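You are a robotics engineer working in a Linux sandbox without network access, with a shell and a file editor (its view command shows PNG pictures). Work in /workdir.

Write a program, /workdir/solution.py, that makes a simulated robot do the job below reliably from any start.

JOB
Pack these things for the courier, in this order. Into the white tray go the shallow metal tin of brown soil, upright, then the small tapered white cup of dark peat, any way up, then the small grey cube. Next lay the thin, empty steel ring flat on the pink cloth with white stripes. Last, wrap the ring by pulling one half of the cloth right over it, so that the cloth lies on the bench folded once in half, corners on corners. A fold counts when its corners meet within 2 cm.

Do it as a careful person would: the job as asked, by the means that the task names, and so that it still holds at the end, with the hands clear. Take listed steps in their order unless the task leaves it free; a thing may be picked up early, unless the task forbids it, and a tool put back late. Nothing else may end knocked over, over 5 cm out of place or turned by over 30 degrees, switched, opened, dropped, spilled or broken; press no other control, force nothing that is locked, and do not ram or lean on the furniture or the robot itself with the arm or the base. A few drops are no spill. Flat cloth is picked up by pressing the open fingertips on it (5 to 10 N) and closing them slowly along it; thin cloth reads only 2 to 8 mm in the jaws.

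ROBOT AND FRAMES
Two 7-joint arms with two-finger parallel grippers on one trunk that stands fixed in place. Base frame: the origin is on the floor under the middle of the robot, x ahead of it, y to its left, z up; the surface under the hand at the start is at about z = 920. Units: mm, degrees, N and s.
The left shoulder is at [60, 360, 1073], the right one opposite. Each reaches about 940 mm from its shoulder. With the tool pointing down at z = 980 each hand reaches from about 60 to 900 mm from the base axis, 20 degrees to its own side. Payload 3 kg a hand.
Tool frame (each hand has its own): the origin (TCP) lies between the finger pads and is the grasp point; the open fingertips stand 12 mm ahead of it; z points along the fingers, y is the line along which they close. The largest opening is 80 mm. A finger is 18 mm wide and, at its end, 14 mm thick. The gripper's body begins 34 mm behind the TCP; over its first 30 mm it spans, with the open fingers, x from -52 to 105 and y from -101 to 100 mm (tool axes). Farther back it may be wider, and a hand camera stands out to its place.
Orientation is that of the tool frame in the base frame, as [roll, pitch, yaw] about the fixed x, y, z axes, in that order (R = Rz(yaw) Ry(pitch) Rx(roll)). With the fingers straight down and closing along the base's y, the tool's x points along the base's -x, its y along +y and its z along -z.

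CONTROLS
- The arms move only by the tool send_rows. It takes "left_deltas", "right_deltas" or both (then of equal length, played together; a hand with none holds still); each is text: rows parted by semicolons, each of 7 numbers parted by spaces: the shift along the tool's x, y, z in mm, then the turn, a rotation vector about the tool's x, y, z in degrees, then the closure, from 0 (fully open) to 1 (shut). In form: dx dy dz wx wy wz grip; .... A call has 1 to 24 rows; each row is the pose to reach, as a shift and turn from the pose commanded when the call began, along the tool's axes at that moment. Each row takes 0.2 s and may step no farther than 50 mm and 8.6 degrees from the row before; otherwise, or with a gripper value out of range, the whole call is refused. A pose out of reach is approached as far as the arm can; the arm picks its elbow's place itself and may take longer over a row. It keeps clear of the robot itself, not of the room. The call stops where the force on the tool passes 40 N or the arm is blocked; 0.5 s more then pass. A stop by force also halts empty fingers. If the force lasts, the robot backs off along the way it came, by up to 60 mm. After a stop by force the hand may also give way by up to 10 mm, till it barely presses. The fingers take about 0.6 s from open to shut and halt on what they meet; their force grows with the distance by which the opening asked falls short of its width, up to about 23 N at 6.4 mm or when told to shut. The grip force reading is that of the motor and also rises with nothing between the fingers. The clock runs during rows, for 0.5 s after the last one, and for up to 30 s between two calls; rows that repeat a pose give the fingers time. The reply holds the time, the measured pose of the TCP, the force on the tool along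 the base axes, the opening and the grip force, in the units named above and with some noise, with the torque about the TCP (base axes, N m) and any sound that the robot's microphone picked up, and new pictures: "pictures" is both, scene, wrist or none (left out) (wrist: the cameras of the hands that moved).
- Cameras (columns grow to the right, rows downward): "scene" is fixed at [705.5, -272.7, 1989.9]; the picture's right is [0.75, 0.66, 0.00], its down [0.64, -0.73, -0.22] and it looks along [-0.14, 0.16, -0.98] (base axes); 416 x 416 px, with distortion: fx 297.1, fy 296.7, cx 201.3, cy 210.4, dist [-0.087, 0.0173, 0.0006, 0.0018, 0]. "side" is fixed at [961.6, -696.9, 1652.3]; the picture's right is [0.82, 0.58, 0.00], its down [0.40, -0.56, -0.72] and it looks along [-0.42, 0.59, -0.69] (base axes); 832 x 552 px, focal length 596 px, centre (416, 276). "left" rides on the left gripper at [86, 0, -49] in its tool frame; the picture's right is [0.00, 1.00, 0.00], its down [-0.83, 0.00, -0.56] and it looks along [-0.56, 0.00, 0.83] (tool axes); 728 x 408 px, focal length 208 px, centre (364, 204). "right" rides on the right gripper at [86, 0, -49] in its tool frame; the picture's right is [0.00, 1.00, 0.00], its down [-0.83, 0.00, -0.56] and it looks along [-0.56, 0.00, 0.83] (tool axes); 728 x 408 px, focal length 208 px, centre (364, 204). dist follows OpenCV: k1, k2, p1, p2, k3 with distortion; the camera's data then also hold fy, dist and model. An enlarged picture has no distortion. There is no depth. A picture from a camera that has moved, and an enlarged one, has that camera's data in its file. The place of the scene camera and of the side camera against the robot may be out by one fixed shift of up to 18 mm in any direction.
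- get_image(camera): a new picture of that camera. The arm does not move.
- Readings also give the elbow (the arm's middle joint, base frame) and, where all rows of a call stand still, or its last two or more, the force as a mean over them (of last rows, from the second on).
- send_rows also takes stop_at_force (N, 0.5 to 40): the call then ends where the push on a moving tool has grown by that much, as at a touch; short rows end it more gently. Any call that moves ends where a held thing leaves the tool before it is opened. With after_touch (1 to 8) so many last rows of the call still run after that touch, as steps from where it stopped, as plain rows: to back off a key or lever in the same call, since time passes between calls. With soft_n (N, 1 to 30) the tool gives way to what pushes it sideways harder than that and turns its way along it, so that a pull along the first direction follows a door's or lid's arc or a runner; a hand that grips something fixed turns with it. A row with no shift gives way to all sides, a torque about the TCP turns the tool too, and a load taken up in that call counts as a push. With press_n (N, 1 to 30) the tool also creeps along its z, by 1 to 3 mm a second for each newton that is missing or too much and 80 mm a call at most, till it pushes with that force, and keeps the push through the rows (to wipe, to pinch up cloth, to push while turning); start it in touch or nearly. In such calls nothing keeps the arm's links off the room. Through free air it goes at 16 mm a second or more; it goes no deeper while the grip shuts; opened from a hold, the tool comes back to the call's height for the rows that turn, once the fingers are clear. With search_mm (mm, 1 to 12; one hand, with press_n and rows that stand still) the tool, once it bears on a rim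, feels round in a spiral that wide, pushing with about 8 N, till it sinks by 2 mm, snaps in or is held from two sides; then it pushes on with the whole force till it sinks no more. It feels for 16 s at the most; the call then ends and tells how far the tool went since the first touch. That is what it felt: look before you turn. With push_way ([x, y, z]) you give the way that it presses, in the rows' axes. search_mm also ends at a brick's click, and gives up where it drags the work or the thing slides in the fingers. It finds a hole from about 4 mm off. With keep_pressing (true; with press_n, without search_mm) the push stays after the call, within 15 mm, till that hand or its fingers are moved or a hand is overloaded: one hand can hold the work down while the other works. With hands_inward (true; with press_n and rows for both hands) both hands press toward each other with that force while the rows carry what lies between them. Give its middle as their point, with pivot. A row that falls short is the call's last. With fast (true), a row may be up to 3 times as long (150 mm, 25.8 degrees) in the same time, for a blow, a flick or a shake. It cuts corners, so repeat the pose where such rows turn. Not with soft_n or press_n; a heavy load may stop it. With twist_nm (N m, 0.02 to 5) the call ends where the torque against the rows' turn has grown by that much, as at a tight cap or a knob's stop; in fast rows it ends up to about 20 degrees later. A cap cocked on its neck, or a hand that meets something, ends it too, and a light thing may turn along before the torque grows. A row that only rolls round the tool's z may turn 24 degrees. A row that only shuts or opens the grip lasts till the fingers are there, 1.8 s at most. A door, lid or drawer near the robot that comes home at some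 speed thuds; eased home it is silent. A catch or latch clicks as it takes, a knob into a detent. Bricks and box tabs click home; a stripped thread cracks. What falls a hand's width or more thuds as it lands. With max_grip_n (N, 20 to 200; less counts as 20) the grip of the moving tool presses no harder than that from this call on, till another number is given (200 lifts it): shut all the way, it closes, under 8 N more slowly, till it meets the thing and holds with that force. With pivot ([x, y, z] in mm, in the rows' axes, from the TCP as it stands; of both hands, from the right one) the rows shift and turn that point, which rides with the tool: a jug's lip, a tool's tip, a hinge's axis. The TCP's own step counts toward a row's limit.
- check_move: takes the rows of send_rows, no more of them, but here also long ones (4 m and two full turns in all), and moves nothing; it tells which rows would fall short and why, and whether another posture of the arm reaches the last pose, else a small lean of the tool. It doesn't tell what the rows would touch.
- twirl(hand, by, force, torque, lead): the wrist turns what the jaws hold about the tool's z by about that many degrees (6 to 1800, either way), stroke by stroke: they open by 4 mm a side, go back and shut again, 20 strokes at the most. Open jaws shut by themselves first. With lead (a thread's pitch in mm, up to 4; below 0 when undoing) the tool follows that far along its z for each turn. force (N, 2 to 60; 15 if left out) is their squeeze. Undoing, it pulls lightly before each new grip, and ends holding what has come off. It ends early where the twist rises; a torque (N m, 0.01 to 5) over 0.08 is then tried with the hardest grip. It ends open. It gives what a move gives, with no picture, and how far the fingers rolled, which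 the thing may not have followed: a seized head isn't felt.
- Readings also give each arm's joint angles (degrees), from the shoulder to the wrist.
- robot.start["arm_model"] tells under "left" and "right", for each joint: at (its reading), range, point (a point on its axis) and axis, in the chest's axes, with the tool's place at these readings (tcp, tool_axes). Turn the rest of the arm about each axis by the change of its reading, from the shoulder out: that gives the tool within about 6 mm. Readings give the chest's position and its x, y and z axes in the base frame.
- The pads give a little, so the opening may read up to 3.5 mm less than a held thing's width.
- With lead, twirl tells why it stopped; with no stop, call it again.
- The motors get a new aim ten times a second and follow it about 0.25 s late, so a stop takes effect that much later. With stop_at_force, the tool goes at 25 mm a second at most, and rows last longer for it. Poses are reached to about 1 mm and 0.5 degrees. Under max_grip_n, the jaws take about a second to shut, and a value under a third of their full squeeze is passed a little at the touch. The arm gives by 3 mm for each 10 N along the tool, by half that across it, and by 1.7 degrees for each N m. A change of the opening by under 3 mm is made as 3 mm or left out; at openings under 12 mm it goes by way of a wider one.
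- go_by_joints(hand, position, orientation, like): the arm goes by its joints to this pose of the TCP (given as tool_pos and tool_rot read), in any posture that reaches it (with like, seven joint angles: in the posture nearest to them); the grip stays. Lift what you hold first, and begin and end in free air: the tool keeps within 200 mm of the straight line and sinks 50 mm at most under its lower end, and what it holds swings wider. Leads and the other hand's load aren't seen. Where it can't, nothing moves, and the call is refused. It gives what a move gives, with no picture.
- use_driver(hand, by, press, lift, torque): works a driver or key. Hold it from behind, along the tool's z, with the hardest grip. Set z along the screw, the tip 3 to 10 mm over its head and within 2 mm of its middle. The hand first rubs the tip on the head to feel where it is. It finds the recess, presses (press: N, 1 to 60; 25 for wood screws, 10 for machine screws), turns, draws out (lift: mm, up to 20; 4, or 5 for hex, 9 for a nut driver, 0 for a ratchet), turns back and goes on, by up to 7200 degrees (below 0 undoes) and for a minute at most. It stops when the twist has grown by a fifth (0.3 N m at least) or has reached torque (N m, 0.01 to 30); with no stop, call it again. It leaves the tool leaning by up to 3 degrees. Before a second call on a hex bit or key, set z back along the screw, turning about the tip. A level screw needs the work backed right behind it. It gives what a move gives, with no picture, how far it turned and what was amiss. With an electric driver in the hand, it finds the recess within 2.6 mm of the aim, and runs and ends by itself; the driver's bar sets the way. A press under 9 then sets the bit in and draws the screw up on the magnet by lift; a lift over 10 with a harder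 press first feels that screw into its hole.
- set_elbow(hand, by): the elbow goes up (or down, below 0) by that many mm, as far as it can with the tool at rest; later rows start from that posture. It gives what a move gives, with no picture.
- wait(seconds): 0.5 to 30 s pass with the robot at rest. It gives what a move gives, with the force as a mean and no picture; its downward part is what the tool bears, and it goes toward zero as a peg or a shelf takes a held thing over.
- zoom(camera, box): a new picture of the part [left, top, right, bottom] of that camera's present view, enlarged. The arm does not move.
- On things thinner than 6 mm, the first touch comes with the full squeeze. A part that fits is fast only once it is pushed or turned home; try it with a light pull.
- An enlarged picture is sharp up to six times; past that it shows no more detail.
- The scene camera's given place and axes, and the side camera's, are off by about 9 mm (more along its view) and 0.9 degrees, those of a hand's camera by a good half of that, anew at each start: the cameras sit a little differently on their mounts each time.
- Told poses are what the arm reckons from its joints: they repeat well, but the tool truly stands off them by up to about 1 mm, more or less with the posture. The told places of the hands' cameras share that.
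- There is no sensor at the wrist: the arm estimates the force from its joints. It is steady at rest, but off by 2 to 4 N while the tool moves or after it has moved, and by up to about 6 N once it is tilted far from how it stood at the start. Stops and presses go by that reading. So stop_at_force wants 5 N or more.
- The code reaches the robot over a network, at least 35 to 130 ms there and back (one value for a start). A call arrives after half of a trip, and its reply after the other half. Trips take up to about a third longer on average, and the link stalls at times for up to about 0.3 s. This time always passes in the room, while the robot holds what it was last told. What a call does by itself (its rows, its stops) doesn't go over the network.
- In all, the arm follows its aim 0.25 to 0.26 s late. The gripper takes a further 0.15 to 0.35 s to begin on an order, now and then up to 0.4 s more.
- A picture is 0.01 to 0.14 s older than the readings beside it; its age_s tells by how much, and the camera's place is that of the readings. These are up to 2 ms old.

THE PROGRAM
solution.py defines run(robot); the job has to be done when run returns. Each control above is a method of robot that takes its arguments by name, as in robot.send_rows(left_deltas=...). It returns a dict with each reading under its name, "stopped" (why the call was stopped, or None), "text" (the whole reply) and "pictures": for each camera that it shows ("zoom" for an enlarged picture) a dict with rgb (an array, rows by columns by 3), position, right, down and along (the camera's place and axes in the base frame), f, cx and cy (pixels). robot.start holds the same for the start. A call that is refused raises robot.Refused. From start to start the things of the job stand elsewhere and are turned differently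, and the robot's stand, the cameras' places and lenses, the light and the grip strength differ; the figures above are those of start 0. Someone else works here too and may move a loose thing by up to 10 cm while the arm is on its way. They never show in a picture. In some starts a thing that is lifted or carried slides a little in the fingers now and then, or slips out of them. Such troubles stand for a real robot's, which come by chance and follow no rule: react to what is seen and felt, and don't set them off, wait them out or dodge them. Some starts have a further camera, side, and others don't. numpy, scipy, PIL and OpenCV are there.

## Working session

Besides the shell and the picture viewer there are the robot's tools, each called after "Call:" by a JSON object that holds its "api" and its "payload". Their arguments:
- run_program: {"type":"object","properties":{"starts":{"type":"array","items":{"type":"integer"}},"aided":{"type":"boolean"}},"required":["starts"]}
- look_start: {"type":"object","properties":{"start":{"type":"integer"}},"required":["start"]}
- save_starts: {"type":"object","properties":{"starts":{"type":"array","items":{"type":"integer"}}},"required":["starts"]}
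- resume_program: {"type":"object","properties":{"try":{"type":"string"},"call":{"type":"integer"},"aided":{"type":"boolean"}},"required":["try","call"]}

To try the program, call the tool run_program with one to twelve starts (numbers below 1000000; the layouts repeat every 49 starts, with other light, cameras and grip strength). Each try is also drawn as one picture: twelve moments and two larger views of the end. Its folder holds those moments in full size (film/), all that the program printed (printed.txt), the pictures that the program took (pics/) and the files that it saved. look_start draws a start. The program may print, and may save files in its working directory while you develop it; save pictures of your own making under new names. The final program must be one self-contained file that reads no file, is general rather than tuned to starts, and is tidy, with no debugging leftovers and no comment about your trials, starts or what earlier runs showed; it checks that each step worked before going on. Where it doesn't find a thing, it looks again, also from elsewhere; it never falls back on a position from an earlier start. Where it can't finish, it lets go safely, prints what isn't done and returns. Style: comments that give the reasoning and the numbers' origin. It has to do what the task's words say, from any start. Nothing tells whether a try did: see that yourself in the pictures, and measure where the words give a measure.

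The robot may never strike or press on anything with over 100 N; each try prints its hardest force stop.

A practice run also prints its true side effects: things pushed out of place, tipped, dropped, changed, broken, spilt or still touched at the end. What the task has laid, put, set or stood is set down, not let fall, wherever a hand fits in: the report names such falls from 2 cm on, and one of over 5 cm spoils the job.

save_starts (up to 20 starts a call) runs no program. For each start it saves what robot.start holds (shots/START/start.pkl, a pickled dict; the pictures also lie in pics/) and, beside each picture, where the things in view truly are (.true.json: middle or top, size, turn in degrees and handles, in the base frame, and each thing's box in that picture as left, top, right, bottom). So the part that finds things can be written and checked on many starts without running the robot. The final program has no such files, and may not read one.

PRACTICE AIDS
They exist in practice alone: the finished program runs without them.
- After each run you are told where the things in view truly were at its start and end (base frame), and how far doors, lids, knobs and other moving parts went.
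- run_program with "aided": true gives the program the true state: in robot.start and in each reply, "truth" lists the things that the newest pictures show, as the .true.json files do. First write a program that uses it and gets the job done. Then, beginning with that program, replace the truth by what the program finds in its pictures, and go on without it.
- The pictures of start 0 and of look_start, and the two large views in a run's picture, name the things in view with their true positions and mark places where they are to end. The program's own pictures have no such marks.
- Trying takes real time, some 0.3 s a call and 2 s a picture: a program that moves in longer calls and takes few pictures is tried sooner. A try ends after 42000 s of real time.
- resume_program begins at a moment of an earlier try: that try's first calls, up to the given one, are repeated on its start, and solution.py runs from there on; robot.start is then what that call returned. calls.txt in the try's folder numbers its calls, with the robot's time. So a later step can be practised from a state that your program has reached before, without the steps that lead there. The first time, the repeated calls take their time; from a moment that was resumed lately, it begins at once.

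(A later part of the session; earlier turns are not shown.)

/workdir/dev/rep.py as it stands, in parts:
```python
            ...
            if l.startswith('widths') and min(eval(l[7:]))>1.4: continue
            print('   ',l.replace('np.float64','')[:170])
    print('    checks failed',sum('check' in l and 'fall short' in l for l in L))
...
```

Call:
{"api": "run_program", "payload": {"starts": [702,707,713,714,715,720,769,762,689,695,701,710], "aided": true}}

```text
start 702: the program ran to its end; ended at 152 s after 103 calls; force stops 0; side effects: none; picture: runs/039_start702/film.png
truly, at the start (base frame, mm): wet soil tin middle [704.0, 205.0, 934.0], turned 40.0 degrees; sample tray middle [715.0, 12.0, 935.0], turned -47.0 degrees; peat crucible middle [579.0, 120.0, 940.0], turned 12.0 degrees; test mortar cube middle [705.0, 374.0, 945.0], turned -64.0 degrees; specimen ring middle [677.0, -226.0, 930.0], turned -21.0 degrees; dish cloth middle [452.0, -129.0, 921.0], its own corners [[455.0, 93.0, 921.0], [239.0, -119.0, 921.0], [448.0, -340.0, 921.0], [664.0, -127.0, 921.0]], 100% lying open; island right side top [566.0, -141.0, 920.0], turned -135.0 degrees; rubber stamp middle [750.0, -424.0, 959.0], turned -45.0 degrees
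truly, at the end (base frame, mm): wet soil tin middle [687.0, -11.0, 938.0], turned 40.0 degrees; sample tray middle [715.0, 12.0, 935.0], turned -47.0 degrees; peat crucible middle [719.0, 49.0, 944.0], turned 86.0 degrees; test mortar cube middle [766.0, -9.0, 949.0], turned -37.0 degrees; specimen ring middle [430.0, -98.0, 931.0], turned -20.0 degrees; dish cloth middle [405.0, -75.0, 925.0], its own corners [[465.0, 86.0, 921.0], [247.0, -124.0, 921.0], [248.0, -113.0, 925.0], [467.0, 78.0, 924.0]], 51% lying open; island right side top [566.0, -141.0, 920.0], turned -135.0 degrees; rubber bung middle [872.0, -37.0, 934.0], turned -135.0 degrees
truly, parts that move: core cabinet left drawer slides from 0 (shut) to 360 (open) mm: 0 at the start, 0 to 0 on the way, 0 at the end; core cabinet right drawer slides from 0 (shut) to 360 (open) mm: 0 at the start, 0 to 0 on the way, 0 at the end
ok Done: finding the things.
 Done: the tin into the tray.
 Done: the cup into the tray.
 Done: the cube into the tray.
 Done: the ring onto the cloth.
 Done: the fold over the ring.
 Done: the last look at the tray.

start 707: the program ran to its end; ended at 155 s after 103 calls; force stops 0; side effects: none; picture: runs/039_start707/film.png
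truly, at the start (base frame, mm): wet soil tin middle [377.0, 262.0, 934.0], turned -156.0 degrees; sample tray middle [539.0, 69.0, 935.0], turned 75.0 degrees; peat crucible middle [370.0, 46.0, 940.0], turned 150.0 degrees; test mortar cube middle [367.0, 371.0, 945.0], turned -29.0 degrees; specimen ring middle [844.0, -150.0, 930.0], turned -63.0 degrees; dish cloth middle [561.0, -221.0, 921.0], its own corners [[405.0, -63.0, 921.0], [403.0, -365.0, 921.0], [707.0, -374.0, 921.0], [709.0, -71.0, 921.0]], 100% lying open; island right side top [650.0, -150.0, 920.0], turned -90.0 degrees; rubber bung middle [766.0, 140.0, 934.0], turned -90.0 degrees
truly, at the end (base frame, mm): wet soil tin middle [567.0, 49.0, 938.0], turned 159.0 degrees; sample tray middle [539.0, 69.0, 935.0], turned 75.0 degrees; peat crucible middle [499.0, 53.0, 944.0], turned 165.0 degrees; test mortar cube middle [538.0, 120.0, 949.0], turned -104.0 degrees; specimen ring middle [525.0, -219.0, 931.0], turned -67.0 degrees; dish cloth middle [491.0, -220.0, 925.0], its own corners [[417.0, -63.0, 921.0], [416.0, -367.0, 921.0], [414.0, -363.0, 931.0], [424.0, -69.0, 926.0]], 51% lying open; island right side top [650.0, -150.0, 920.0], turned -90.0 degrees; rubber bung middle [766.0, 140.0, 934.0], turned -90.0 degrees; red clay sample bag middle [920.0, 80.0, 929.0]
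truly, parts that move: core cabinet left drawer slides from 0 (shut) to 360 (open) mm: 0 at the start, 0 to 0 on the way, 0 at the end; core cabinet right drawer slides from 0 (shut) to 360 (open) mm: 0 at the start, 0 to 0 on the way, 0 at the end
ok Done: finding the things.
 Done: the tin into the tray.
 Done: the cup into the tray.
 Done: the cube into the tray.
 Done: the ring onto the cloth.
 Done: the fold over the ring.
 Done: the last look at the tray.

start 713: the program ran to its end; ended at 154 s after 104 calls; force stops 0; side effects: none; picture: runs/039_start713/film.png
truly, at the start (base frame, mm): wet soil tin middle [442.0, 91.0, 934.0], turned -74.0 degrees; sample tray middle [580.0, 63.0, 935.0], turned -90.0 degrees; peat crucible middle [365.0, -13.0, 940.0], turned 75.0 degrees; test mortar cube middle [375.0, 398.0, 945.0], turned 72.0 degrees; specimen ring middle [726.0, 0.0, 930.0], turned -89.0 degrees; dish cloth middle [561.0, -221.0, 921.0], its own corners [[405.0, -62.0, 921.0], [403.0, -365.0, 921.0], [707.0, -373.0, 921.0], [709.0, -71.0, 921.0]], 100% lying open; island right side top [650.0, -150.0, 920.0], turned -90.0 degrees; rubber bung middle [740.0, 123.0, 934.0], turned -90.0 degrees
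truly, at the end (base frame, mm): wet soil tin middle [547.0, 59.0, 938.0], turned -75.0 degrees; sample tray middle [580.0, 63.0, 935.0], turned -90.0 degrees; peat crucible middle [611.0, 38.0, 944.0], turned 31.0 degrees; test mortar cube middle [601.0, 112.0, 949.0], turned -3.0 degrees; specimen ring middle [523.0, -217.0, 931.0], turned -88.0 degrees; dish cloth middle [491.0, -220.0, 925.0], its own corners [[417.0, -63.0, 921.0], [416.0, -366.0, 921.0], [410.0, -361.0, 929.0], [423.0, -70.0, 924.0]], 50% lying open; island right side top [650.0, -150.0, 920.0], turned -90.0 degrees; rubber bung middle [740.0, 123.0, 934.0], turned -90.0 degrees; red clay sample bag middle [920.0, 80.0, 929.0]
truly, parts that move: core cabinet left drawer slides from 0 (shut) to 360 (open) mm: 0 at the start, 0 to 0 on the way, 0 at the end; core cabinet right drawer slides from 0 (shut) to 360 (open) mm: 0 at the start, 0 to 0 on the way, 0 at the end
ok Done: finding the things.
 Done: the tin into the tray.
 Done: the cup into the tray.
 Done: the cube into the tray.
 Done: the ring onto the cloth.
 Done: the fold over the ring.
 Done: the last look at the tray.

start 714: the program ran to its end; ended at 152 s after 109 calls; force stops 0; side effects: none; picture: runs/039_start714/film.png
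truly, at the start (base frame, mm): wet soil tin middle [474.0, 198.0, 934.0], turned 127.0 degrees; sample tray middle [643.0, 145.0, 935.0], turned 87.0 degrees; peat crucible middle [380.0, 78.0, 940.0], turned 167.0 degrees; test mortar cube middle [374.0, 509.0, 945.0], turned 95.0 degrees; specimen ring middle [855.0, -251.0, 930.0], turned 174.0 degrees; dish cloth middle [561.0, -121.0, 921.0], its own corners [[405.0, 37.0, 921.0], [403.0, -265.0, 921.0], [707.0, -274.0, 921.0], [709.0, 29.0, 921.0]], 100% lying open; island right side top [650.0, -50.0, 920.0], turned -90.0 degrees; rubber bung middle [790.0, 240.0, 934.0], turned -90.0 degrees; rubber stamp middle [980.0, -120.0, 959.0], turned 0.0 degrees
truly, at the end (base frame, mm): wet soil tin middle [609.0, 133.0, 938.0], turned 70.0 degrees; sample tray middle [643.0, 145.0, 935.0], turned 87.0 degrees; peat crucible middle [672.0, 117.0, 944.0], turned -162.0 degrees; test mortar cube middle [660.0, 192.0, 949.0], turned -11.0 degrees; specimen ring middle [589.0, -117.0, 931.0], turned 174.0 degrees; dish cloth middle [621.0, -122.0, 925.0], its own corners [[700.0, 24.0, 925.0], [692.0, -262.0, 924.0], [694.0, -273.0, 921.0], [696.0, 30.0, 921.0]], 52% lying open; island right side top [650.0, -50.0, 920.0], turned -90.0 degrees; rubber bung middle [790.0, 240.0, 934.0], turned -90.0 degrees; red clay sample bag middle [920.0, 180.0, 929.0]
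truly, parts that move: core cabinet left drawer slides from 0 (shut) to 360 (open) mm: 0 at the start, 0 to 0 on the way, 0 at the end; core cabinet right drawer slides from 0 (shut) to 360 (open) mm: 0 at the start, 0 to 0 on the way, 0 at the end
ok Done: finding the things.
 Done: the tin into the tray.
 Done: the cup into the tray.
 Done: the cube into the tray.
 Done: the ring onto the cloth.
 Done: the fold over the ring.
 Done: the last look at the tray.

start 715: the program ran to its end; ended at 179 s after 122 calls; force stops 0; side effects: none; picture: runs/039_start715/film.png
truly, at the start (base frame, mm): wet soil tin middle [364.0, 201.0, 934.0], turned 98.0 degrees; sample tray middle [621.0, 121.0, 935.0], turned 83.0 degrees; peat crucible middle [476.0, -4.0, 940.0], turned 167.0 degrees; test mortar cube middle [365.0, 381.0, 945.0], turned 65.0 degrees; specimen ring middle [861.0, -312.0, 930.0], turned -148.0 degrees; dish cloth middle [561.0, -221.0, 921.0], its own corners [[405.0, -63.0, 921.0], [403.0, -365.0, 921.0], [707.0, -374.0, 921.0], [709.0, -71.0, 921.0]], 100% lying open; island right side top [650.0, -150.0, 920.0], turned -90.0 degrees; rubber bung middle [782.0, 140.0, 934.0], turned -90.0 degrees
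truly, at the end (base frame, mm): wet soil tin middle [584.0, 111.0, 938.0], turned 98.0 degrees; sample tray middle [621.0, 121.0, 935.0], turned 83.0 degrees; peat crucible middle [645.0, 91.0, 944.0], turned 167.0 degrees; test mortar cube middle [637.0, 157.0, 949.0], turned 155.0 degrees; specimen ring middle [521.0, -217.0, 931.0], turned -164.0 degrees; dish cloth middle [490.0, -221.0, 925.0], its own corners [[418.0, -63.0, 921.0], [416.0, -366.0, 921.0], [412.0, -366.0, 929.0], [417.0, -74.0, 923.0]], 51% lying open; island right side top [650.0, -150.0, 920.0], turned -90.0 degrees; rubber bung middle [782.0, 140.0, 934.0], turned -90.0 degrees; red clay sample bag middle [920.0, 80.0, 929.0]
truly, parts that move: core cabinet left drawer slides from 0 (shut) to 360 (open) mm: 0 at the start, 0 to 0 on the way, 0 at the end; core cabinet right drawer slides from 0 (shut) to 360 (open) mm: 0 at the start, 0 to 0 on the way, 0 at the end
ok Done: finding the things.
 Done: the tin into the tray.
 Done: the cup into the tray.
 Done: the cube into the tray.
 Trying again: a move was cut short (stopped in row 5 (right hand): the held thing left the tool; the commanded pose is now the measured one).
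 Done: the ring onto the cloth.
 Done: the fold over the ring.
 Done: the last look at the tray.

start 720: the program ran to its end; ended at 236 s after 159 calls; force stops 0; side effects: none; picture: runs/039_start720/film.png
truly, at the start (base frame, mm): wet soil tin middle [330.0, 265.0, 934.0], turned -75.0 degrees; sample tray middle [535.0, 146.0, 935.0], turned -83.0 degrees; peat crucible middle [322.0, 100.0, 940.0], turned -177.0 degrees; test mortar cube middle [341.0, 503.0, 945.0], turned 84.0 degrees; specimen ring middle [732.0, 19.0, 930.0], turned 86.0 degrees; dish cloth middle [511.0, -121.0, 921.0], its own corners [[355.0, 37.0, 921.0], [353.0, -265.0, 921.0], [657.0, -274.0, 921.0], [659.0, 29.0, 921.0]], 100% lying open; island right side top [600.0, -50.0, 920.0], turned -90.0 degrees; rubber bung middle [713.0, 240.0, 934.0], turned -90.0 degrees; rubber stamp middle [930.0, -120.0, 959.0], turned 0.0 degrees
truly, at the end (base frame, mm): wet soil tin middle [503.0, 137.0, 938.0], turned -35.0 degrees; sample tray middle [535.0, 146.0, 935.0], turned -83.0 degrees; peat crucible middle [571.0, 123.0, 944.0], turned -132.0 degrees; test mortar cube middle [552.0, 186.0, 949.0], turned 12.0 degrees; specimen ring middle [540.0, -119.0, 931.0], turned 87.0 degrees; dish cloth middle [571.0, -121.0, 925.0], its own corners [[651.0, 25.0, 925.0], [643.0, -262.0, 924.0], [644.0, -273.0, 921.0], [646.0, 30.0, 921.0]], 51% lying open; island right side top [600.0, -50.0, 920.0], turned -90.0 degrees; rubber bung middle [713.0, 240.0, 934.0], turned -90.0 degrees; red clay sample bag middle [870.0, 180.0, 929.0]
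truly, parts that move: core cabinet left drawer slides from 0 (shut) to 360 (open) mm: 0 at the start, 0 to 0 on the way, 0 at the end; core cabinet right drawer slides from 0 (shut) to 360 (open) mm: 0 at the start, 0 to 0 on the way, 0 at the end
ok Done: finding the things.
 Trying again: a move was cut short (stopped in row 12 (left hand): the held thing left the tool; the commanded pose is now the measured one).
 Done: the tin into the tray.
 Done: the cup into the tray.
 Done: the cube into the tray.
 Done: the ring onto the cloth.
 Done: the fold over the ring.
 Done: the last look at the tray.

start 769: the program ran to its end; ended at 124 s after 105 calls; force stops 30, the hardest at 83 N; side effects: none; picture: runs/039_start769/film.png
truly, at the start (base frame, mm): wet soil tin middle [330.0, 265.0, 934.0], turned -75.0 degrees; sample tray middle [535.0, 146.0, 935.0], turned -83.0 degrees; peat crucible middle [322.0, 100.0, 940.0], turned -177.0 degrees; test mortar cube middle [341.0, 503.0, 945.0], turned 84.0 degrees; specimen ring middle [732.0, 19.0, 930.0], turned 86.0 degrees; dish cloth middle [511.0, -121.0, 921.0], its own corners [[355.0, 38.0, 921.0], [353.0, -265.0, 921.0], [657.0, -273.0, 921.0], [659.0, 29.0, 921.0]], 100% lying open; island right side top [600.0, -50.0, 920.0], turned -90.0 degrees; rubber bung middle [713.0, 240.0, 934.0], turned -90.0 degrees
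truly, at the end (base frame, mm): wet soil tin middle [502.0, 138.0, 938.0], turned -45.0 degrees; sample tray middle [535.0, 146.0, 935.0], turned -83.0 degrees; peat crucible middle [570.0, 125.0, 944.0], turned -147.0 degrees; test mortar cube middle [341.0, 503.0, 945.0], turned 84.0 degrees; specimen ring middle [732.0, 19.0, 930.0], turned 86.0 degrees; dish cloth middle [511.0, -121.0, 921.0], its own corners [[355.0, 38.0, 921.0], [353.0, -265.0, 921.0], [657.0, -273.0, 921.0], [659.0, 29.0, 921.0]], 100% lying open; island right side top [600.0, -50.0, 920.0], turned -90.0 degrees; rubber bung middle [713.0, 240.0, 934.0], turned -90.0 degrees
truly, parts that move: core cabinet left drawer slides from 0 (shut) to 360 (open) mm: 0 at the start, 0 to 0 on the way, 0 at the end
ok Done: finding the things.
 Done: the tin into the tray.
 Done: the cup into the tray.
 Not done: the cube into the tray; the ring onto the cloth; the fold over the ring; the last look at the tray. Reason: could not get over the cube.

start 762: the program ran to its end; ended at 156 s after 104 calls; force stops 0; side effects: none; picture: runs/039_start762/film.png
truly, at the start (base frame, mm): wet soil tin middle [442.0, 91.0, 934.0], turned -74.0 degrees; sample tray middle [580.0, 63.0, 935.0], turned -90.0 degrees; peat crucible middle [365.0, -13.0, 940.0], turned 75.0 degrees; test mortar cube middle [375.0, 398.0, 945.0], turned 72.0 degrees; specimen ring middle [726.0, 0.0, 930.0], turned -89.0 degrees; dish cloth middle [561.0, -221.0, 921.0], its own corners [[405.0, -63.0, 921.0], [403.0, -365.0, 921.0], [707.0, -374.0, 921.0], [709.0, -71.0, 921.0]], 100% lying open; island right side top [650.0, -150.0, 920.0], turned -90.0 degrees; rubber bung middle [740.0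, 123.0, 934.0], turned -90.0 degrees; rubber stamp middle [980.0, -220.0, 959.0], turned 0.0 degrees
truly, at the end (base frame, mm): wet soil tin middle [546.0, 59.0, 938.0], turned -75.0 degrees; sample tray middle [580.0, 63.0, 935.0], turned -90.0 degrees; peat crucible middle [613.0, 36.0, 944.0], turned 31.0 degrees; test mortar cube middle [603.0, 113.0, 949.0], turned -3.0 degrees; specimen ring middle [521.0, -217.0, 931.0], turned -89.0 degrees; dish cloth middle [490.0, -220.0, 925.0], its own corners [[416.0, -64.0, 921.0], [415.0, -367.0, 921.0], [409.0, -360.0, 927.0], [424.0, -69.0, 924.0]], 50% lying open; island right side top [650.0, -150.0, 920.0], turned -90.0 degrees; rubber bung middle [740.0, 123.0, 934.0], turned -90.0 degrees; red clay sample bag middle [920.0, 80.0, 929.0]
truly, parts that move: core cabinet left drawer slides from 0 (shut) to 360 (open) mm: 0 at the start, 0 to 0 on the way, 0 at the end; core cabinet right drawer slides from 0 (shut) to 360 (open) mm: 0 at the start, 0 to 0 on the way, 0 at the end
ok Done: finding the things.
 Done: the tin into the tray.
 Done: the cup into the tray.
 Done: the cube into the tray.
 Done: the ring onto the cloth.
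 Done: the fold over the ring.
 Done: the last look at the tray.

start 689: the program ran to its end; ended at 137 s after 103 calls; force stops 0; side effects: none; picture: runs/039_start689/film.png
truly, at the start (base frame, mm): wet soil tin middle [355.0, 73.0, 934.0], turned 78.0 degrees; sample tray middle [579.0, 181.0, 935.0], turned -177.0 degrees; peat crucible middle [333.0, 209.0, 940.0], turned 0.0 degrees; test mortar cube middle [488.0, 39.0, 945.0], turned -164.0 degrees; specimen ring middle [711.0, -220.0, 930.0], turned -103.0 degrees; dish cloth middle [511.0, -171.0, 921.0], its own corners [[355.0, -13.0, 921.0], [353.0, -315.0, 921.0], [657.0, -324.0, 921.0], [659.0, -21.0, 921.0]], 100% lying open; island right side top [600.0, -100.0, 920.0], turned -90.0 degrees; rubber bung middle [740.0, 190.0, 934.0], turned -90.0 degrees; rubber stamp middle [930.0, -170.0, 959.0], turned 0.0 degrees; red clay sample bag middle [870.0, 130.0, 929.0]
truly, at the end (base frame, mm): wet soil tin middle [567.0, 144.0, 938.0], turned 48.0 degrees; sample tray middle [579.0, 181.0, 935.0], turned -177.0 degrees; peat crucible middle [551.0, 211.0, 944.0], turned 1.0 degrees; test mortar cube middle [628.0, 195.0, 949.0], turned -88.0 degrees; specimen ring middle [540.0, -168.0, 931.0], turned -103.0 degrees; dish cloth middle [571.0, -172.0, 925.0], its own corners [[649.0, -27.0, 923.0], [642.0, -314.0, 924.0], [645.0, -322.0, 921.0], [645.0, -19.0, 921.0]], 52% lying open; island right side top [600.0, -100.0, 920.0], turned -90.0 degrees; rubber bung middle [740.0, 190.0, 934.0], turned -90.0 degrees; red clay sample bag middle [870.0, 130.0, 929.0]
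truly, parts that move: core cabinet left drawer slides from 0 (shut) to 360 (open) mm: 0 at the start, 0 to 0 on the way, 0 at the end; core cabinet right drawer slides from 0 (shut) to 360 (open) mm: 0 at the start, 0 to 0 on the way, 0 at the end
ok Done: finding the things.
 Done: the tin into the tray.
 Done: the cup into the tray.
 Done: the cube into the tray.
 Done: the ring onto the cloth.
 Done: the fold over the ring.
 Done: the last look at the tray.

start 695: the program ran to its end; ended at 149 s after 103 calls; force stops 0; side effects: none; picture: runs/039_start695/film.png
truly, at the start (base frame, mm): wet soil tin middle [386.0, 245.0, 934.0], turned 62.0 degrees; sample tray middle [632.0, 190.0, 935.0], turned 171.0 degrees; peat crucible middle [381.0, 94.0, 940.0], turned -166.0 degrees; test mortar cube middle [486.0, 290.0, 945.0], turned -90.0 degrees; specimen ring middle [873.0, -73.0, 930.0], turned 34.0 degrees; dish cloth middle [561.0, -121.0, 921.0], its own corners [[405.0, 37.0, 921.0], [403.0, -265.0, 921.0], [707.0, -274.0, 921.0], [709.0, 29.0, 921.0]], 100% lying open; island right side top [650.0, -50.0, 920.0], turned -90.0 degrees; rubber bung middle [789.0, 240.0, 934.0], turned -90.0 degrees
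truly, at the end (base frame, mm): wet soil tin middle [616.0, 158.0, 938.0], turned 63.0 degrees; sample tray middle [632.0, 190.0, 935.0], turned 171.0 degrees; peat crucible middle [613.0, 226.0, 944.0], turned 149.0 degrees; test mortar cube middle [683.0, 193.0, 949.0], turned -13.0 degrees; specimen ring middle [525.0, -119.0, 931.0], turned 32.0 degrees; dish cloth middle [492.0, -120.0, 925.0], its own corners [[418.0, 37.0, 921.0], [417.0, -266.0, 921.0], [414.0, -263.0, 929.0], [425.0, 30.0, 924.0]], 51% lying open; island right side top [650.0, -50.0, 920.0], turned -90.0 degrees; rubber bung middle [789.0, 240.0, 934.0], turned -90.0 degrees; red clay sample bag middle [920.0, 180.0, 929.0]
truly, parts that move: core cabinet left drawer slides from 0 (shut) to 360 (open) mm: 0 at the start, 0 to 0 on the way, 0 at the end; core cabinet right drawer slides from 0 (shut) to 360 (open) mm: 0 at the start, 0 to 0 on the way, 0 at the end
ok Done: finding the things.
 Done: the tin into the tray.
 Done: the cup into the tray.
 Done: the cube into the tray.
 Done: the ring onto the cloth.
 Done: the fold over the ring.
 Done: the last look at the tray.

start 701: the program ran to its end; ended at 168 s after 120 calls; force stops 0; side effects: none; picture: runs/039_start701/film.png
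truly, at the start (base frame, mm): wet soil tin middle [387.0, 73.0, 934.0], turned 179.0 degrees; sample tray middle [526.0, 215.0, 935.0], turned -167.0 degrees; peat crucible middle [267.0, 135.0, 940.0], turned 37.0 degrees; test mortar cube middle [277.0, 252.0, 945.0], turned -63.0 degrees; specimen ring middle [724.0, -166.0, 930.0], turned -118.0 degrees; dish cloth middle [461.0, -121.0, 921.0], its own corners [[305.0, 37.0, 921.0], [303.0, -265.0, 921.0], [607.0, -274.0, 921.0], [609.0, 29.0, 921.0]], 100% lying open; island right side top [550.0, -50.0, 920.0], turned -90.0 degrees; rubber bung middle [676.0, 240.0, 934.0], turned -90.0 degrees; rubber stamp middle [880.0, -120.0, 959.0], turned 0.0 degrees; red clay sample bag middle [820.0, 180.0, 929.0]
truly, at the end (base frame, mm): wet soil tin middle [523.0, 182.0, 938.0], turned 118.0 degrees; sample tray middle [526.0, 215.0, 935.0], turned -167.0 degrees; peat crucible middle [494.0, 243.0, 944.0], turned 22.0 degrees; test mortar cube middle [574.0, 239.0, 949.0], turned -169.0 degrees; specimen ring middle [489.0, -118.0, 931.0], turned -120.0 degrees; dish cloth middle [522.0, -121.0, 925.0], its own corners [[603.0, 23.0, 925.0], [590.0, -264.0, 924.0], [595.0, -272.0, 921.0], [595.0, 31.0, 921.0]], 51% lying open; island right side top [550.0, -50.0, 920.0], turned -90.0 degrees; rubber bung middle [676.0, 240.0, 934.0], turned -90.0 degrees; red clay sample bag middle [820.0, 180.0, 929.0]
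truly, parts that move: core cabinet left drawer slides from 0 (shut) to 360 (open) mm: 0 at the start, 0 to 0 on the way, 0 at the end; core cabinet right drawer slides from 0 (shut) to 360 (open) mm: 0 at the start, 0 to 0 on the way, 0 at the end
ok Done: finding the things.
 Done: the tin into the tray.
 Done: the cup into the tray.
 Done: the cube into the tray.
 Trying again: a move was cut short (stopped in row 6 (right hand): the held thing left the tool; the commanded pose is now the measured one).
 Done: the ring onto the cloth.
 Done: the fold over the ring.
 Done: the last look at the tray.

start 710: the program ran to its end; ended at 146 s after 113 calls; force stops 0; side effects: none; picture: runs/039_start710/film.png
truly, at the start (base frame, mm): wet soil tin middle [432.0, 154.0, 934.0], turned 10.0 degrees; sample tray middle [682.0, 141.0, 935.0], turned -168.0 degrees; peat crucible middle [516.0, 31.0, 940.0], turned -90.0 degrees; test mortar cube middle [519.0, 240.0, 945.0], turned -90.0 degrees; specimen ring middle [850.0, -196.0, 930.0], turned 24.0 degrees; dish cloth middle [611.0, -171.0, 921.0], its own corners [[455.0, -13.0, 921.0], [453.0, -315.0, 921.0], [757.0, -324.0, 921.0], [759.0, -21.0, 921.0]], 100% lying open; island right side top [700.0, -100.0, 920.0], turned -90.0 degrees; rubber bung middle [821.0, 190.0, 934.0], turned -90.0 degrees
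truly, at the end (base frame, mm): wet soil tin middle [676.0, 107.0, 938.0], turned -50.0 degrees; sample tray middle [682.0, 141.0, 935.0], turned -168.0 degrees; peat crucible middle [649.0, 169.0, 944.0], turned -104.0 degrees; test mortar cube middle [728.0, 163.0, 949.0], turned -166.0 degrees; specimen ring middle [575.0, -169.0, 931.0], turned 27.0 degrees; dish cloth middle [542.0, -169.0, 925.0], its own corners [[469.0, -12.0, 921.0], [465.0, -315.0, 921.0], [464.0, -311.0, 931.0], [475.0, -18.0, 924.0]], 50% lying open; island right side top [700.0, -100.0, 920.0], turned -90.0 degrees; rubber bung middle [821.0, 190.0, 934.0], turned -90.0 degrees; red clay sample bag middle [970.0, 130.0, 929.0]
truly, parts that move: core cabinet left drawer slides from 0 (shut) to 360 (open) mm: 0 at the start, 0 to 0 on the way, 0 at the end; core cabinet right drawer slides from 0 (shut) to 360 (open) mm: 0 at the start, 0 to 0 on the way, 0 at the end
ok Done: finding the things.
 Done: the tin into the tray.
 Done: the cup into the tray.
 Done: the cube into the tray.
 Done: the ring onto the cloth.
 Done: the fold over the ring.
 Done: the last look at the tray.
```

```bash
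cd /workdir/dev; python rep.py 039 | cut -c1-200 | grep -v -e 'checks failed 0' -e insets | awk '!/stopped in row/ || n++<6'; sed -n '/Done: the cup/,$p' ../runs/039_start769/log.txt | cut -c1-220 | head -30
```

```text
== 689 (layout 3) done 7 calls 101 ['wall 669.26 cpu 28.33']
      over 4.07 outline [ 2.1 -6.5]
      over -5.01 outline [0.3 0.7]
    TRUE MISS [(([ 4., -8.,  2.]), (9.2)), (([-3.,  8.,  3.]), (9.1))]
== 695 (layout 9) done 7 calls 101 ['wall 731.97 cpu 29.65']
      over -2.39 outline [-1.9 -4.2]
      over -2.60 outline [-4.9  4.2]
    TRUE MISS [(([-7.,  7., -3.]), (10.3)), (([ 3., -3., -8.]), (9.1))]
== 701 (layout 15) done 7 calls 118 ['wall 802.59 cpu 36.92']
    Trying again: a move was cut short (stopped in row 6 (right hand): the held thing left the tool; the commanded pose is now the measured one).
      over 0.82 outline [ 7.1 -6.4]
      over -8.72 outline [-0.1  1.2]
    TRUE MISS [(([ 8., -8.,  4.]), (12.0)), (([-5.,  8.,  3.]), (9.9))]
== 702 (layout 16) done 7 calls 101 ['wall 771.04 cpu 36.14']
      over -7.01 outline [0.6 0.7]
      over 3.81 outline [-0.6  4.7]
    TRUE MISS [(([-2.,  8., -3.]), (8.8)), (([ -1., -11.,  -4.]), (11.7))]
== 707 (layout 21) done 7 calls 101 ['wall 778.84 cpu 37.14']
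      over -6.68 outline [ 0.1 -2.2]
      over 1.61 outline [-2.6  3.4]
    TRUE MISS [(([-7.,  6., -5.]), (10.5)), (([  2.,  -4., -10.]), (11.0))]
== 710 (layout 24) done 7 calls 111 ['wall 724.76 cpu 32.16']
      over -8.49 outline [ 0.1 -3.3]
      over -0.25 outline [-4.1 -0.6]
    TRUE MISS [(([-6.,  6., -3.]), (9.0)), (([  1.,  -4., -10.]), (10.8))]
== 713 (layout 27) done 7 calls 102 ['wall 745.99 cpu 39.78']
      over -5.39 outline [-0.9 -4.3]
      over 6.26 outline [-4.1  4.4]
    TRUE MISS [(([-6.,  7., -3.]), (9.7)), (([ 6., -5., -8.]), (11.2))]
== 714 (layout 28) done 7 calls 107 ['wall 715.89 cpu 36.35']
      over 3.57 outline [ 3.2 -4.8]
      over -6.08 outline [-0.1  0.2]
    TRUE MISS [(([ 4., -6.,  4.]), (8.2)), (([-2., 11.,  3.]), (11.6))]
== 715 (layout 29) done 7 calls 120 ['wall 829.01 cpu 32.65']
    Trying again: a move was cut short (stopped in row 5 (right hand): the held thing left the tool; the commanded pose is now the measured one).
      over 0.72 outline [ -2.1 -21.6]
      over 4.14 outline [-4.4  0.7]
    TRUE MISS [(([ 1., 11., -2.]), (11.2)), (([ 4.,  0., -8.]), (8.9))]
== 720 (layout 34) done 7 calls 157 ['wall 939.27 cpu 58.75']
    Trying again: a move was cut short (stopped in row 12 (left hand): the held thing left the tool; the commanded pose is now the measured one).
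      over 0.75 outline [ 3.  -4.5]
      over -7.00 outline [-0.7  1.7]
    checks failed 12
    TRUE MISS [(([ 5., -5.,  4.]), (8.1)), (([-1., 11.,  3.]), (11.4))]
== 762 (layout 27) done 7 calls 102 ['wall 754.46 cpu 36.83']
      over -2.81 outline [-0.9 -2.2]
      over 5.16 outline [-2.9  5.2]
    TRUE MISS [(([-8.,  5., -3.]), (9.9)), (([ 6., -7., -6.]), (11.0))]
== 769 (layout 34) done 3 calls 105 ['wall 429.73 cpu 33.11']
        #45 t71.3 rows 12 l [ 436.8  342.  1018.4] F[-1. -0.  1.] w61.7 g0 stopped in row 9 (left hand): the force on the tool passed its limit a stops so far: 1, the hardest
        #47 t72.7 rows 8 l [ 433.8  345.5 1020.9] F[0. 1. 0.] w58.9 g0 stopped in row 2 (left hand): the force on the tool passed its limit a stops so far: 2, the hardest at 
        #49 t74.0 rows 8 l [ 428.6  348.8 1025.3] F[ 0. -1.  1.] w60.8 g0 stopped in row 2 (left hand): the force on the tool passed its limit a stops so far: 3, the hardest 
    Traceback (most recent call last):
    Not done: the cube into the tray; the ring onto the cloth; the fold over the ring; the last look at the tray. Reason: could not get over the cube.
    TRUE MISS [(([  2., 303.,   0.]), (303.0)), (([  -2., -302.,    0.]), (302.0))]
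Done: the cup into the tray.
approach cube left [339.8 501.5 955.   -5.7   0.   66. ] [548.1 195.5 959.  -80.7   0.   60. ]
    #44 check every row is in reach
    #45 t71.3 rows 12 l [ 436.8  342.  1018.4] F[-1. -0.  1.] w61.7 g0 stopped in row 9 (left hand): the force on the tool passed its limit a stops so far: 1, the hardest at 42 N
    #46 check every row is in reach
    #47 t72.7 rows 8 l [ 433.8  345.5 1020.9] F[0. 1. 0.] w58.9 g0 stopped in row 2 (left hand): the force on the tool passed its limit a stops so far: 2, the hardest at 45 N
    #48 check every row is in reach
    #49 t74.0 rows 8 l [ 428.6  348.8 1025.3] F[ 0. -1.  1.] w60.8 g0 stopped in row 2 (left hand): the force on the tool passed its limit a stops so far: 3, the hardest at 51 N
approach cube left [339.8 501.5 955.   -5.7  10.   66. ] [548.1 195.5 959.  -80.7  10.   60. ]
    #50 check every row is in reach
    #51 t76.2 rows 7 l [ 421.5  357.5 1030.6] F[0. 0. 2.] w53.3 g0 stopped in row 2 (left hand): the force on the tool passed its limit a stops so far: 4, the hardest at 60 N
    #52 check every row is in reach
    #53 t77.4 rows 6 l [ 419.3  355.7 1031.6] F[ 0. -1.  1.] w58.0 g0 stopped in row 2 (left hand): the force on the tool passed its limit a stops so far: 5, the hardest at 60 N
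    #54 check every row is in reach
    #55 t78.5 rows 7 l [ 414.8  356.4 1032.6] F[ 0. -0.  0.] w57.7 g0 stopped in row 2 (left hand): the force on the tool passed its limit a stops so far: 6, the hardest at 60 N
approach cube left [339.8 501.5 955.   -5.7  20.   66. ] [548.1 195.5 959.  -80.7  20.   60. ]
    #56 check every row is in reach
    #57 t80.8 rows 7 l [ 410.1  360.  1034.3] F[ 1. -0.  0.] w55.5 g0 stopped in row 2 (left hand): the force on the tool passed its limit a stops so far: 7, the hardest at 64 N
    #58 check every row is in reach
    #59 t81.9 rows 6 l [ 407.6  360.8 1035.5] F[ 1. -1.  1.] w56.4 g0 stopped in row 2 (left hand): the force on the tool passed its limit a stops so far: 8, the hardest at 64 N
    #60 check every row is in reach
    #61 t83.3 rows 7 l [ 403.6  363.5 1035.2] F[ 0. -2. -1.] w35.0 g0 stopped in row 2 (left hand): the force on the tool passed its limit a stops so far: 9, the hardest at 65 N
approach cube left [339.8 501.5 955.   -5.7  30.   66. ] [549.1 187.4 959.   69.3  30.   60. ]
    #62 check every row is in reach
    #63 t85.8 rows 8 l [ 394.9  362.9 1036.5] F[-0. -0.  1.] w55.5 g0 stopped in row 3 (left hand): the force on the tool passed its limit a stops so far: 10, the hardest at 65 N
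    #64 check every row is in reach
    #65 t87.3 rows 8 l [ 392.8  365.7 1037.8] F[-0. -4.  0.] w31.6 g0 stopped in row 3 (left hand): the force on the tool passed its limit a stops so far: 11, the hardest at 66 N
    #66 check every row is in reach
    #67 t88.8 rows 6 l [ 384.2  371.2 1037.3] F[ 1.  1. -2.] w26.4 g0 stopped in row 3 (left hand): the force on the tool passed its limit a stops so far: 12, the hardest at 66 N
approach cube left [339.8 501.5 955.   -5.7 -10.   66. ] [548.1 195.5 959.  -80.7 -10.   60. ]
```

View /workdir/runs/039_start769/film.png

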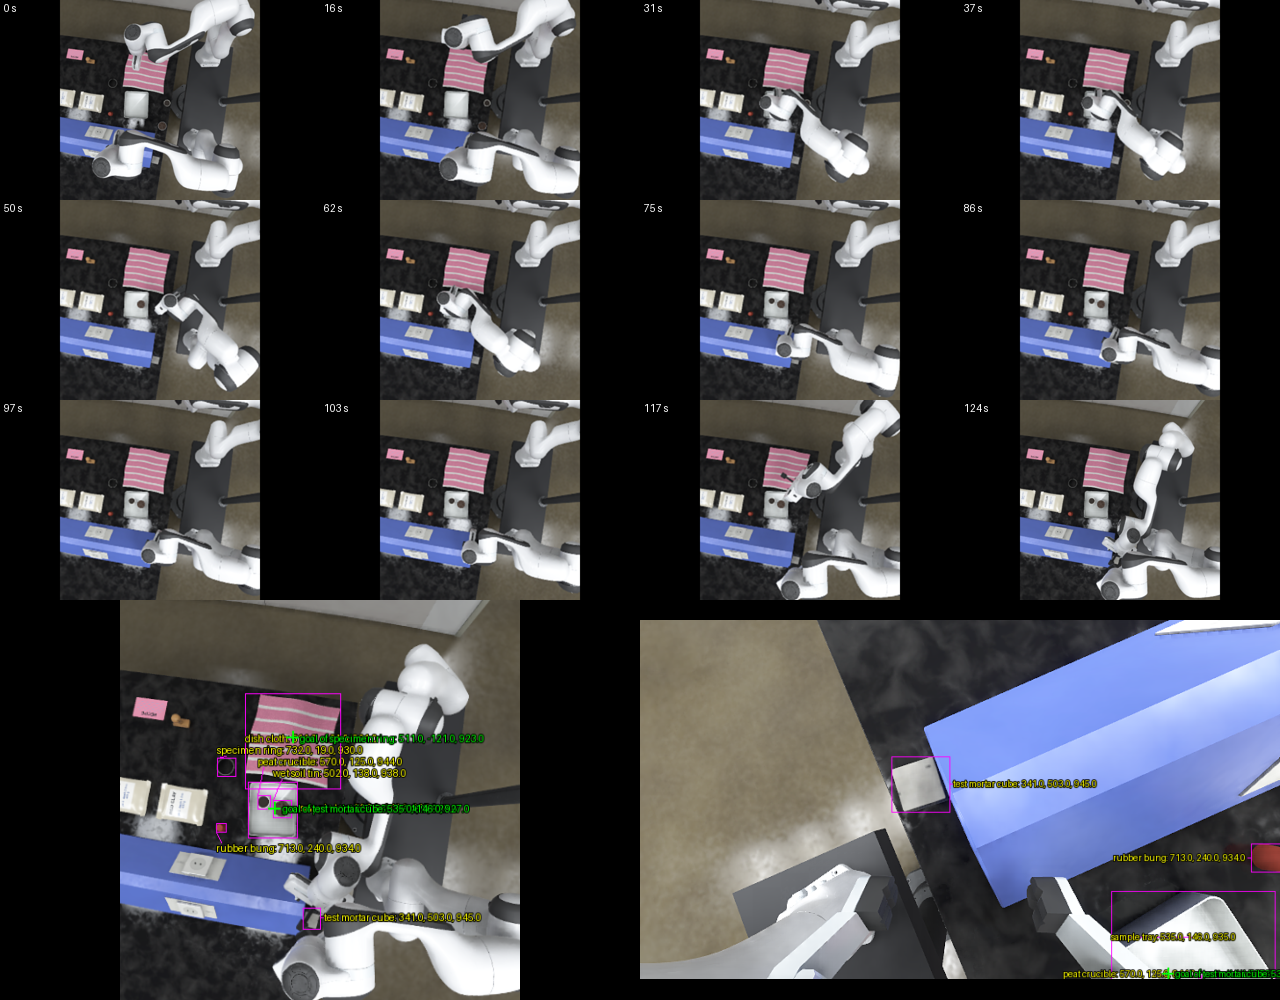

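```bash
cd /workdir/dev; sed -n '1,/Done: finding/p' ../runs/039_start769/log.txt | cut -c1-260 | grep -v TRUTH; grep -H -e '^Rail' -e '^None' ../runs/03[3-9]_*/log.txt | sed 's/.*runs.//; s/.log.txt:/ /; s/Rail(xy=array(//; s/np.float64//; s/), yaw=/ /' | awk '{printf "%s %s %s %s %s | ", $1,$2,$3,$4,substr($5,1,6)} NR%3==0{print ""}'; echo; grep -e approach -e 'check ' ../runs/039_start720/log.txt | cut -c1-250 | sed -n '/approach cube/,$p' | head -50
```

```text
VARIANT 1
    #2 t3.9 rows 13 l [ 517.2   62.9 1259.5] F[-1.  1. -0.] w80.0 g0 r [ 536.  -421.7 1260. ] F[-0. -1.  1.] w80.0 g0 
    #6 t7.5 rows 12 l [ 390.5  370.2 1270.8] F[ 0. -0.  0.] w80.0 g0 r [ 510.8 -200.8 1260.1] F[-2. -0.  0.] w80.0 g0 
calibrated 0.89 [-1.8 -5.2 -0.3 -0.   0.3 -0.3 -1.2 -4.4  7.7  0.  -0.5 -0.1 14.5 -6.7  1.6 -0.1  0.  -0.9 -0.1 -0.  -0.1 -0.1  0.2  0.   0.1 -0.1]
corners [ 357.7   35.2  352.9 -263.9  656.7 -273.7  661.5   28.4]
Rail(xy=array([693.1, 458.6]), yaw=np.float64(-0.6858629567508666))
  found tray [534.2 144.5] 96.55 0.60
  found tin [330.2 263. ] 0.00 0.69
  found cube [339.8 501.5] 84.27 0.67
  found ring [729.7  19.6] 0.00 0.75
  found cup [320.4  98.2] 0.00 0.71
Done: finding the things.
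033_start490 [834.4, 381.3] (-45.24951351271367))  | 033_start491 [369.7, 455.3] (0.12781891344607332))  | 033_start493 [367.6, 406.8] (0.1355983167503559))  | 
033_start494 [831.9, 309.9] (-45.155208065518714))  | 033_start495 [417.1, 453.2] (0.3683134243973696))  | 033_start497 [369.2, 459.8] (-0.19277106724810872))  | 
033_start499 [419.4, 451.4] (0.34780619886162784))  | 033_start501 [834.3, 381.8] (-45.23056281970772))  | 033_start502 [760.5, 381.1] (-45.01992874298857))  | 
033_start505 [318.2, 456.5] (0.21755379756623486))  | 033_start506 [762.1, 381.5] (-44.9706215650579))  | 033_start509 [419.6, 405.8] (0.2370720401142293))  | 
034_start539 [835.4, 379.1] (-45.09206520482906))  | 034_start543 [833.5, 310.5] (-45.01328595972854))  | 034_start550 [832.4, 380.3] (-44.899152370067405))  | 
034_start551 [762.7, 379.2] (-44.985860780396656))  | 034_start555 [763.1, 382.1] (-45.06829247181381))  | 034_start574 [836.1, 451.6] (-45.0617210090052))  | 
034_start577 [832.2, 381.5] (-45.1278491990778))  | 034_start588 [833.1, 379. ] (-44.9 | 034_start592 [833.4, 310.8] (-45.1128569105565))  | 
034_start599 [836.3, 381.6] (-45.26823649382845))  | 034_start600 [763.5, 379.5] (-44.90299906091598))  | 034_start623 [836.7, 451.1] (-45.116562771019524))  | 
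036_start658 [419.3, 354.3] (0.2750294341152281))  | 036_start665 [419. , 453.3] (0.376 | 036_start671 [369.9, 453.8] (0.1581868003720749))  | 
037_start54 [418. , 451.4] (0.498 | 037_start55 [369.8, 457.4] (-0.1643847182892693))  | 037_start56 [369.1, 454.8] (0.1776605735854393))  | 
037_start57 [418.3, 503.3] (0.35736666303212017))  | 037_start59 [469.8, 456.6] (0.10914704185110446))  | 037_start60 [835. , 381.4] (-45.1 | 
037_start63 [420.8, 507.7] (-0.00460162867183639))  | 037_start67 [419.9, 506.6] (0.13200574414162564))  | 037_start68 [419.4, 404.3] (0.2869096576062444))  | 
037_start71 [420.8, 455.9] (-0.0022010158428299033))  | 037_start74 [367.8, 455.9] (0.02573693318231994))  | 037_start78 [419.3, 353.5] (-0.02984177343156169))  | 
038_start54 [418.1, 451.3] (0.5081570863802237))  | 038_start55 [369.8, 457.6] (-0.18069642039564818))  | 038_start56 [369.3, 454.5] (0.19154935246347124))  | 
038_start57 [418.2, 503.3] (0.4672912400913005))  | 038_start59 [469.7, 456.3] (0.10769750935121795))  | 038_start60 [835. , 381.6] (-45.1 | 
038_start66 [369.9, 456.7] (0.006698418192574429))  | 038_start68 [419.2, 403.4] (0.4424188037228175))  | 038_start69 [421.6, 459.1] (-0.17058250971672273))  | 
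038_start74 [367.9, 455.4] (0.10421462322243058))  | 039_start689 [369.5, 404.7] (0.23343078078570995))  | 039_start695 [418.8, 452. ] (0.319 | 
039_start701 [319.4, 455.2] (0.17163645799618868))  | 039_start702 [762.5, 379.9] (-44.99276399037235))  | 039_start707 [420.4, 355.5] (0.10623117663192129))  | 
039_start710 [469.6, 404. ] (0.396 | 039_start713 [418.6, 353.7] (0.04706633518340164))  | 039_start714 [419.6, 456.1] (0.013255535505566959))  | 
039_start715 [420.5, 356.8] (-0.01668041294567837))  | 039_start720 [368.2, 459.8] (-0.034234958538484614))  | 039_start762 [421.1, 354.7] (0.12161481096620858))  | 
039_start769 [693.1, 458.6] (-0.6858629567508666))  | 
approach cube left [329.2 505.  955.   -5.7 -20.   66. ] [549.1 205.7 959.  -80.7 -20.   60. ]
    #81 check every row is in reach
    #83 check left hand would fall short: row 2, 3 (row 2: the arm would meet the robot's body; short by 30.0 mm and 0.0 degrees; another posture of the arm reaches the last pose)
    #84 check left hand would fall short: row 2, 3 (row 2: the arm would meet the robot's body; short by 30.0 mm and 0.0 degrees; another posture of the arm reaches the last pose)
    #85 check left hand would fall short: row 2, 3 (row 2: the arm would meet the robot's body; short by 30.0 mm and 0.0 degrees; another posture of the arm reaches the last pose)
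    #86 check left hand would fall short: row 2, 3 (row 2: the arm would meet the robot's body; short by 30.0 mm and 0.0 degrees; another posture of the arm reaches the last pose)
approach cube left [324.1 504.2 955.   -0.7 -15.   70.4] [547.  210.4 959.  -75.7 -15.   60. ]
    #87 check every row is in reach
    #89 check left hand would fall short: row 2, 3 (row 2: the arm would meet the robot's body; short by 11.0 mm and 0.0 degrees; another posture of the arm reaches the last pose)
    #90 check left hand would fall short: row 2, 3 (row 2: the arm would meet the robot's body; short by 11.0 mm and 0.0 degrees; another posture of the arm reaches the last pose)
    #91 check left hand would fall short: row 2, 3 (row 2: the arm would meet the robot's body; short by 11.0 mm and 0.0 degrees; another posture of the arm reaches the last pose)
    #92 check left hand would fall short: row 2, 3 (row 2: the arm would meet the robot's body; short by 11.0 mm and 0.0 degrees; another posture of the arm reaches the last pose)
approach cube left [329.8 507.5 955.  -20.7 -30.   77.9] [550.  197.6 959.  -80.7 -30.   60. ]
    #93 check every row is in reach
    #95 check left hand would fall short: row 1, 2, 3 (row 1: the arm would meet the robot's body; short by 16.0 mm and 0.0 degrees; another posture of the arm reaches the last pose)
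    #96 check left hand would fall short: row 1, 2, 3 (row 1: the arm would meet the robot's body; short by 16.0 mm and 0.0 degrees; another posture of the arm reaches the last pose)
    #97 check left hand would fall short: row 1, 2, 3 (row 1: the arm would meet the robot's body; short by 16.0 mm and 0.0 degrees; another posture of the arm reaches the last pose)
    #98 check left hand would fall short: row 1, 2, 3 (row 1: the arm would meet the robot's body; short by 16.0 mm and 0.0 degrees; another posture of the arm reaches the last pose)
approach cube left [319.1 504.3 955.   -0.7 -10.   71.3] [546.7 207.1 959.  -75.7 -10.   60. ]
    #99 check every row is in reach
    #101 check every row is in reach
    #107 check every row is in reach
    #117 check every row is in reach
approach ring right [731.4  18.5 936.   30.    0.   80. ] [ 548.2 -120.   937.    30.     0.    74. ]
    #118 check every row is in reach
    #120 check every row is in reach
    #126 check every row is in reach
    #135 check every row is in reach
    #156 check every row is in reach
```

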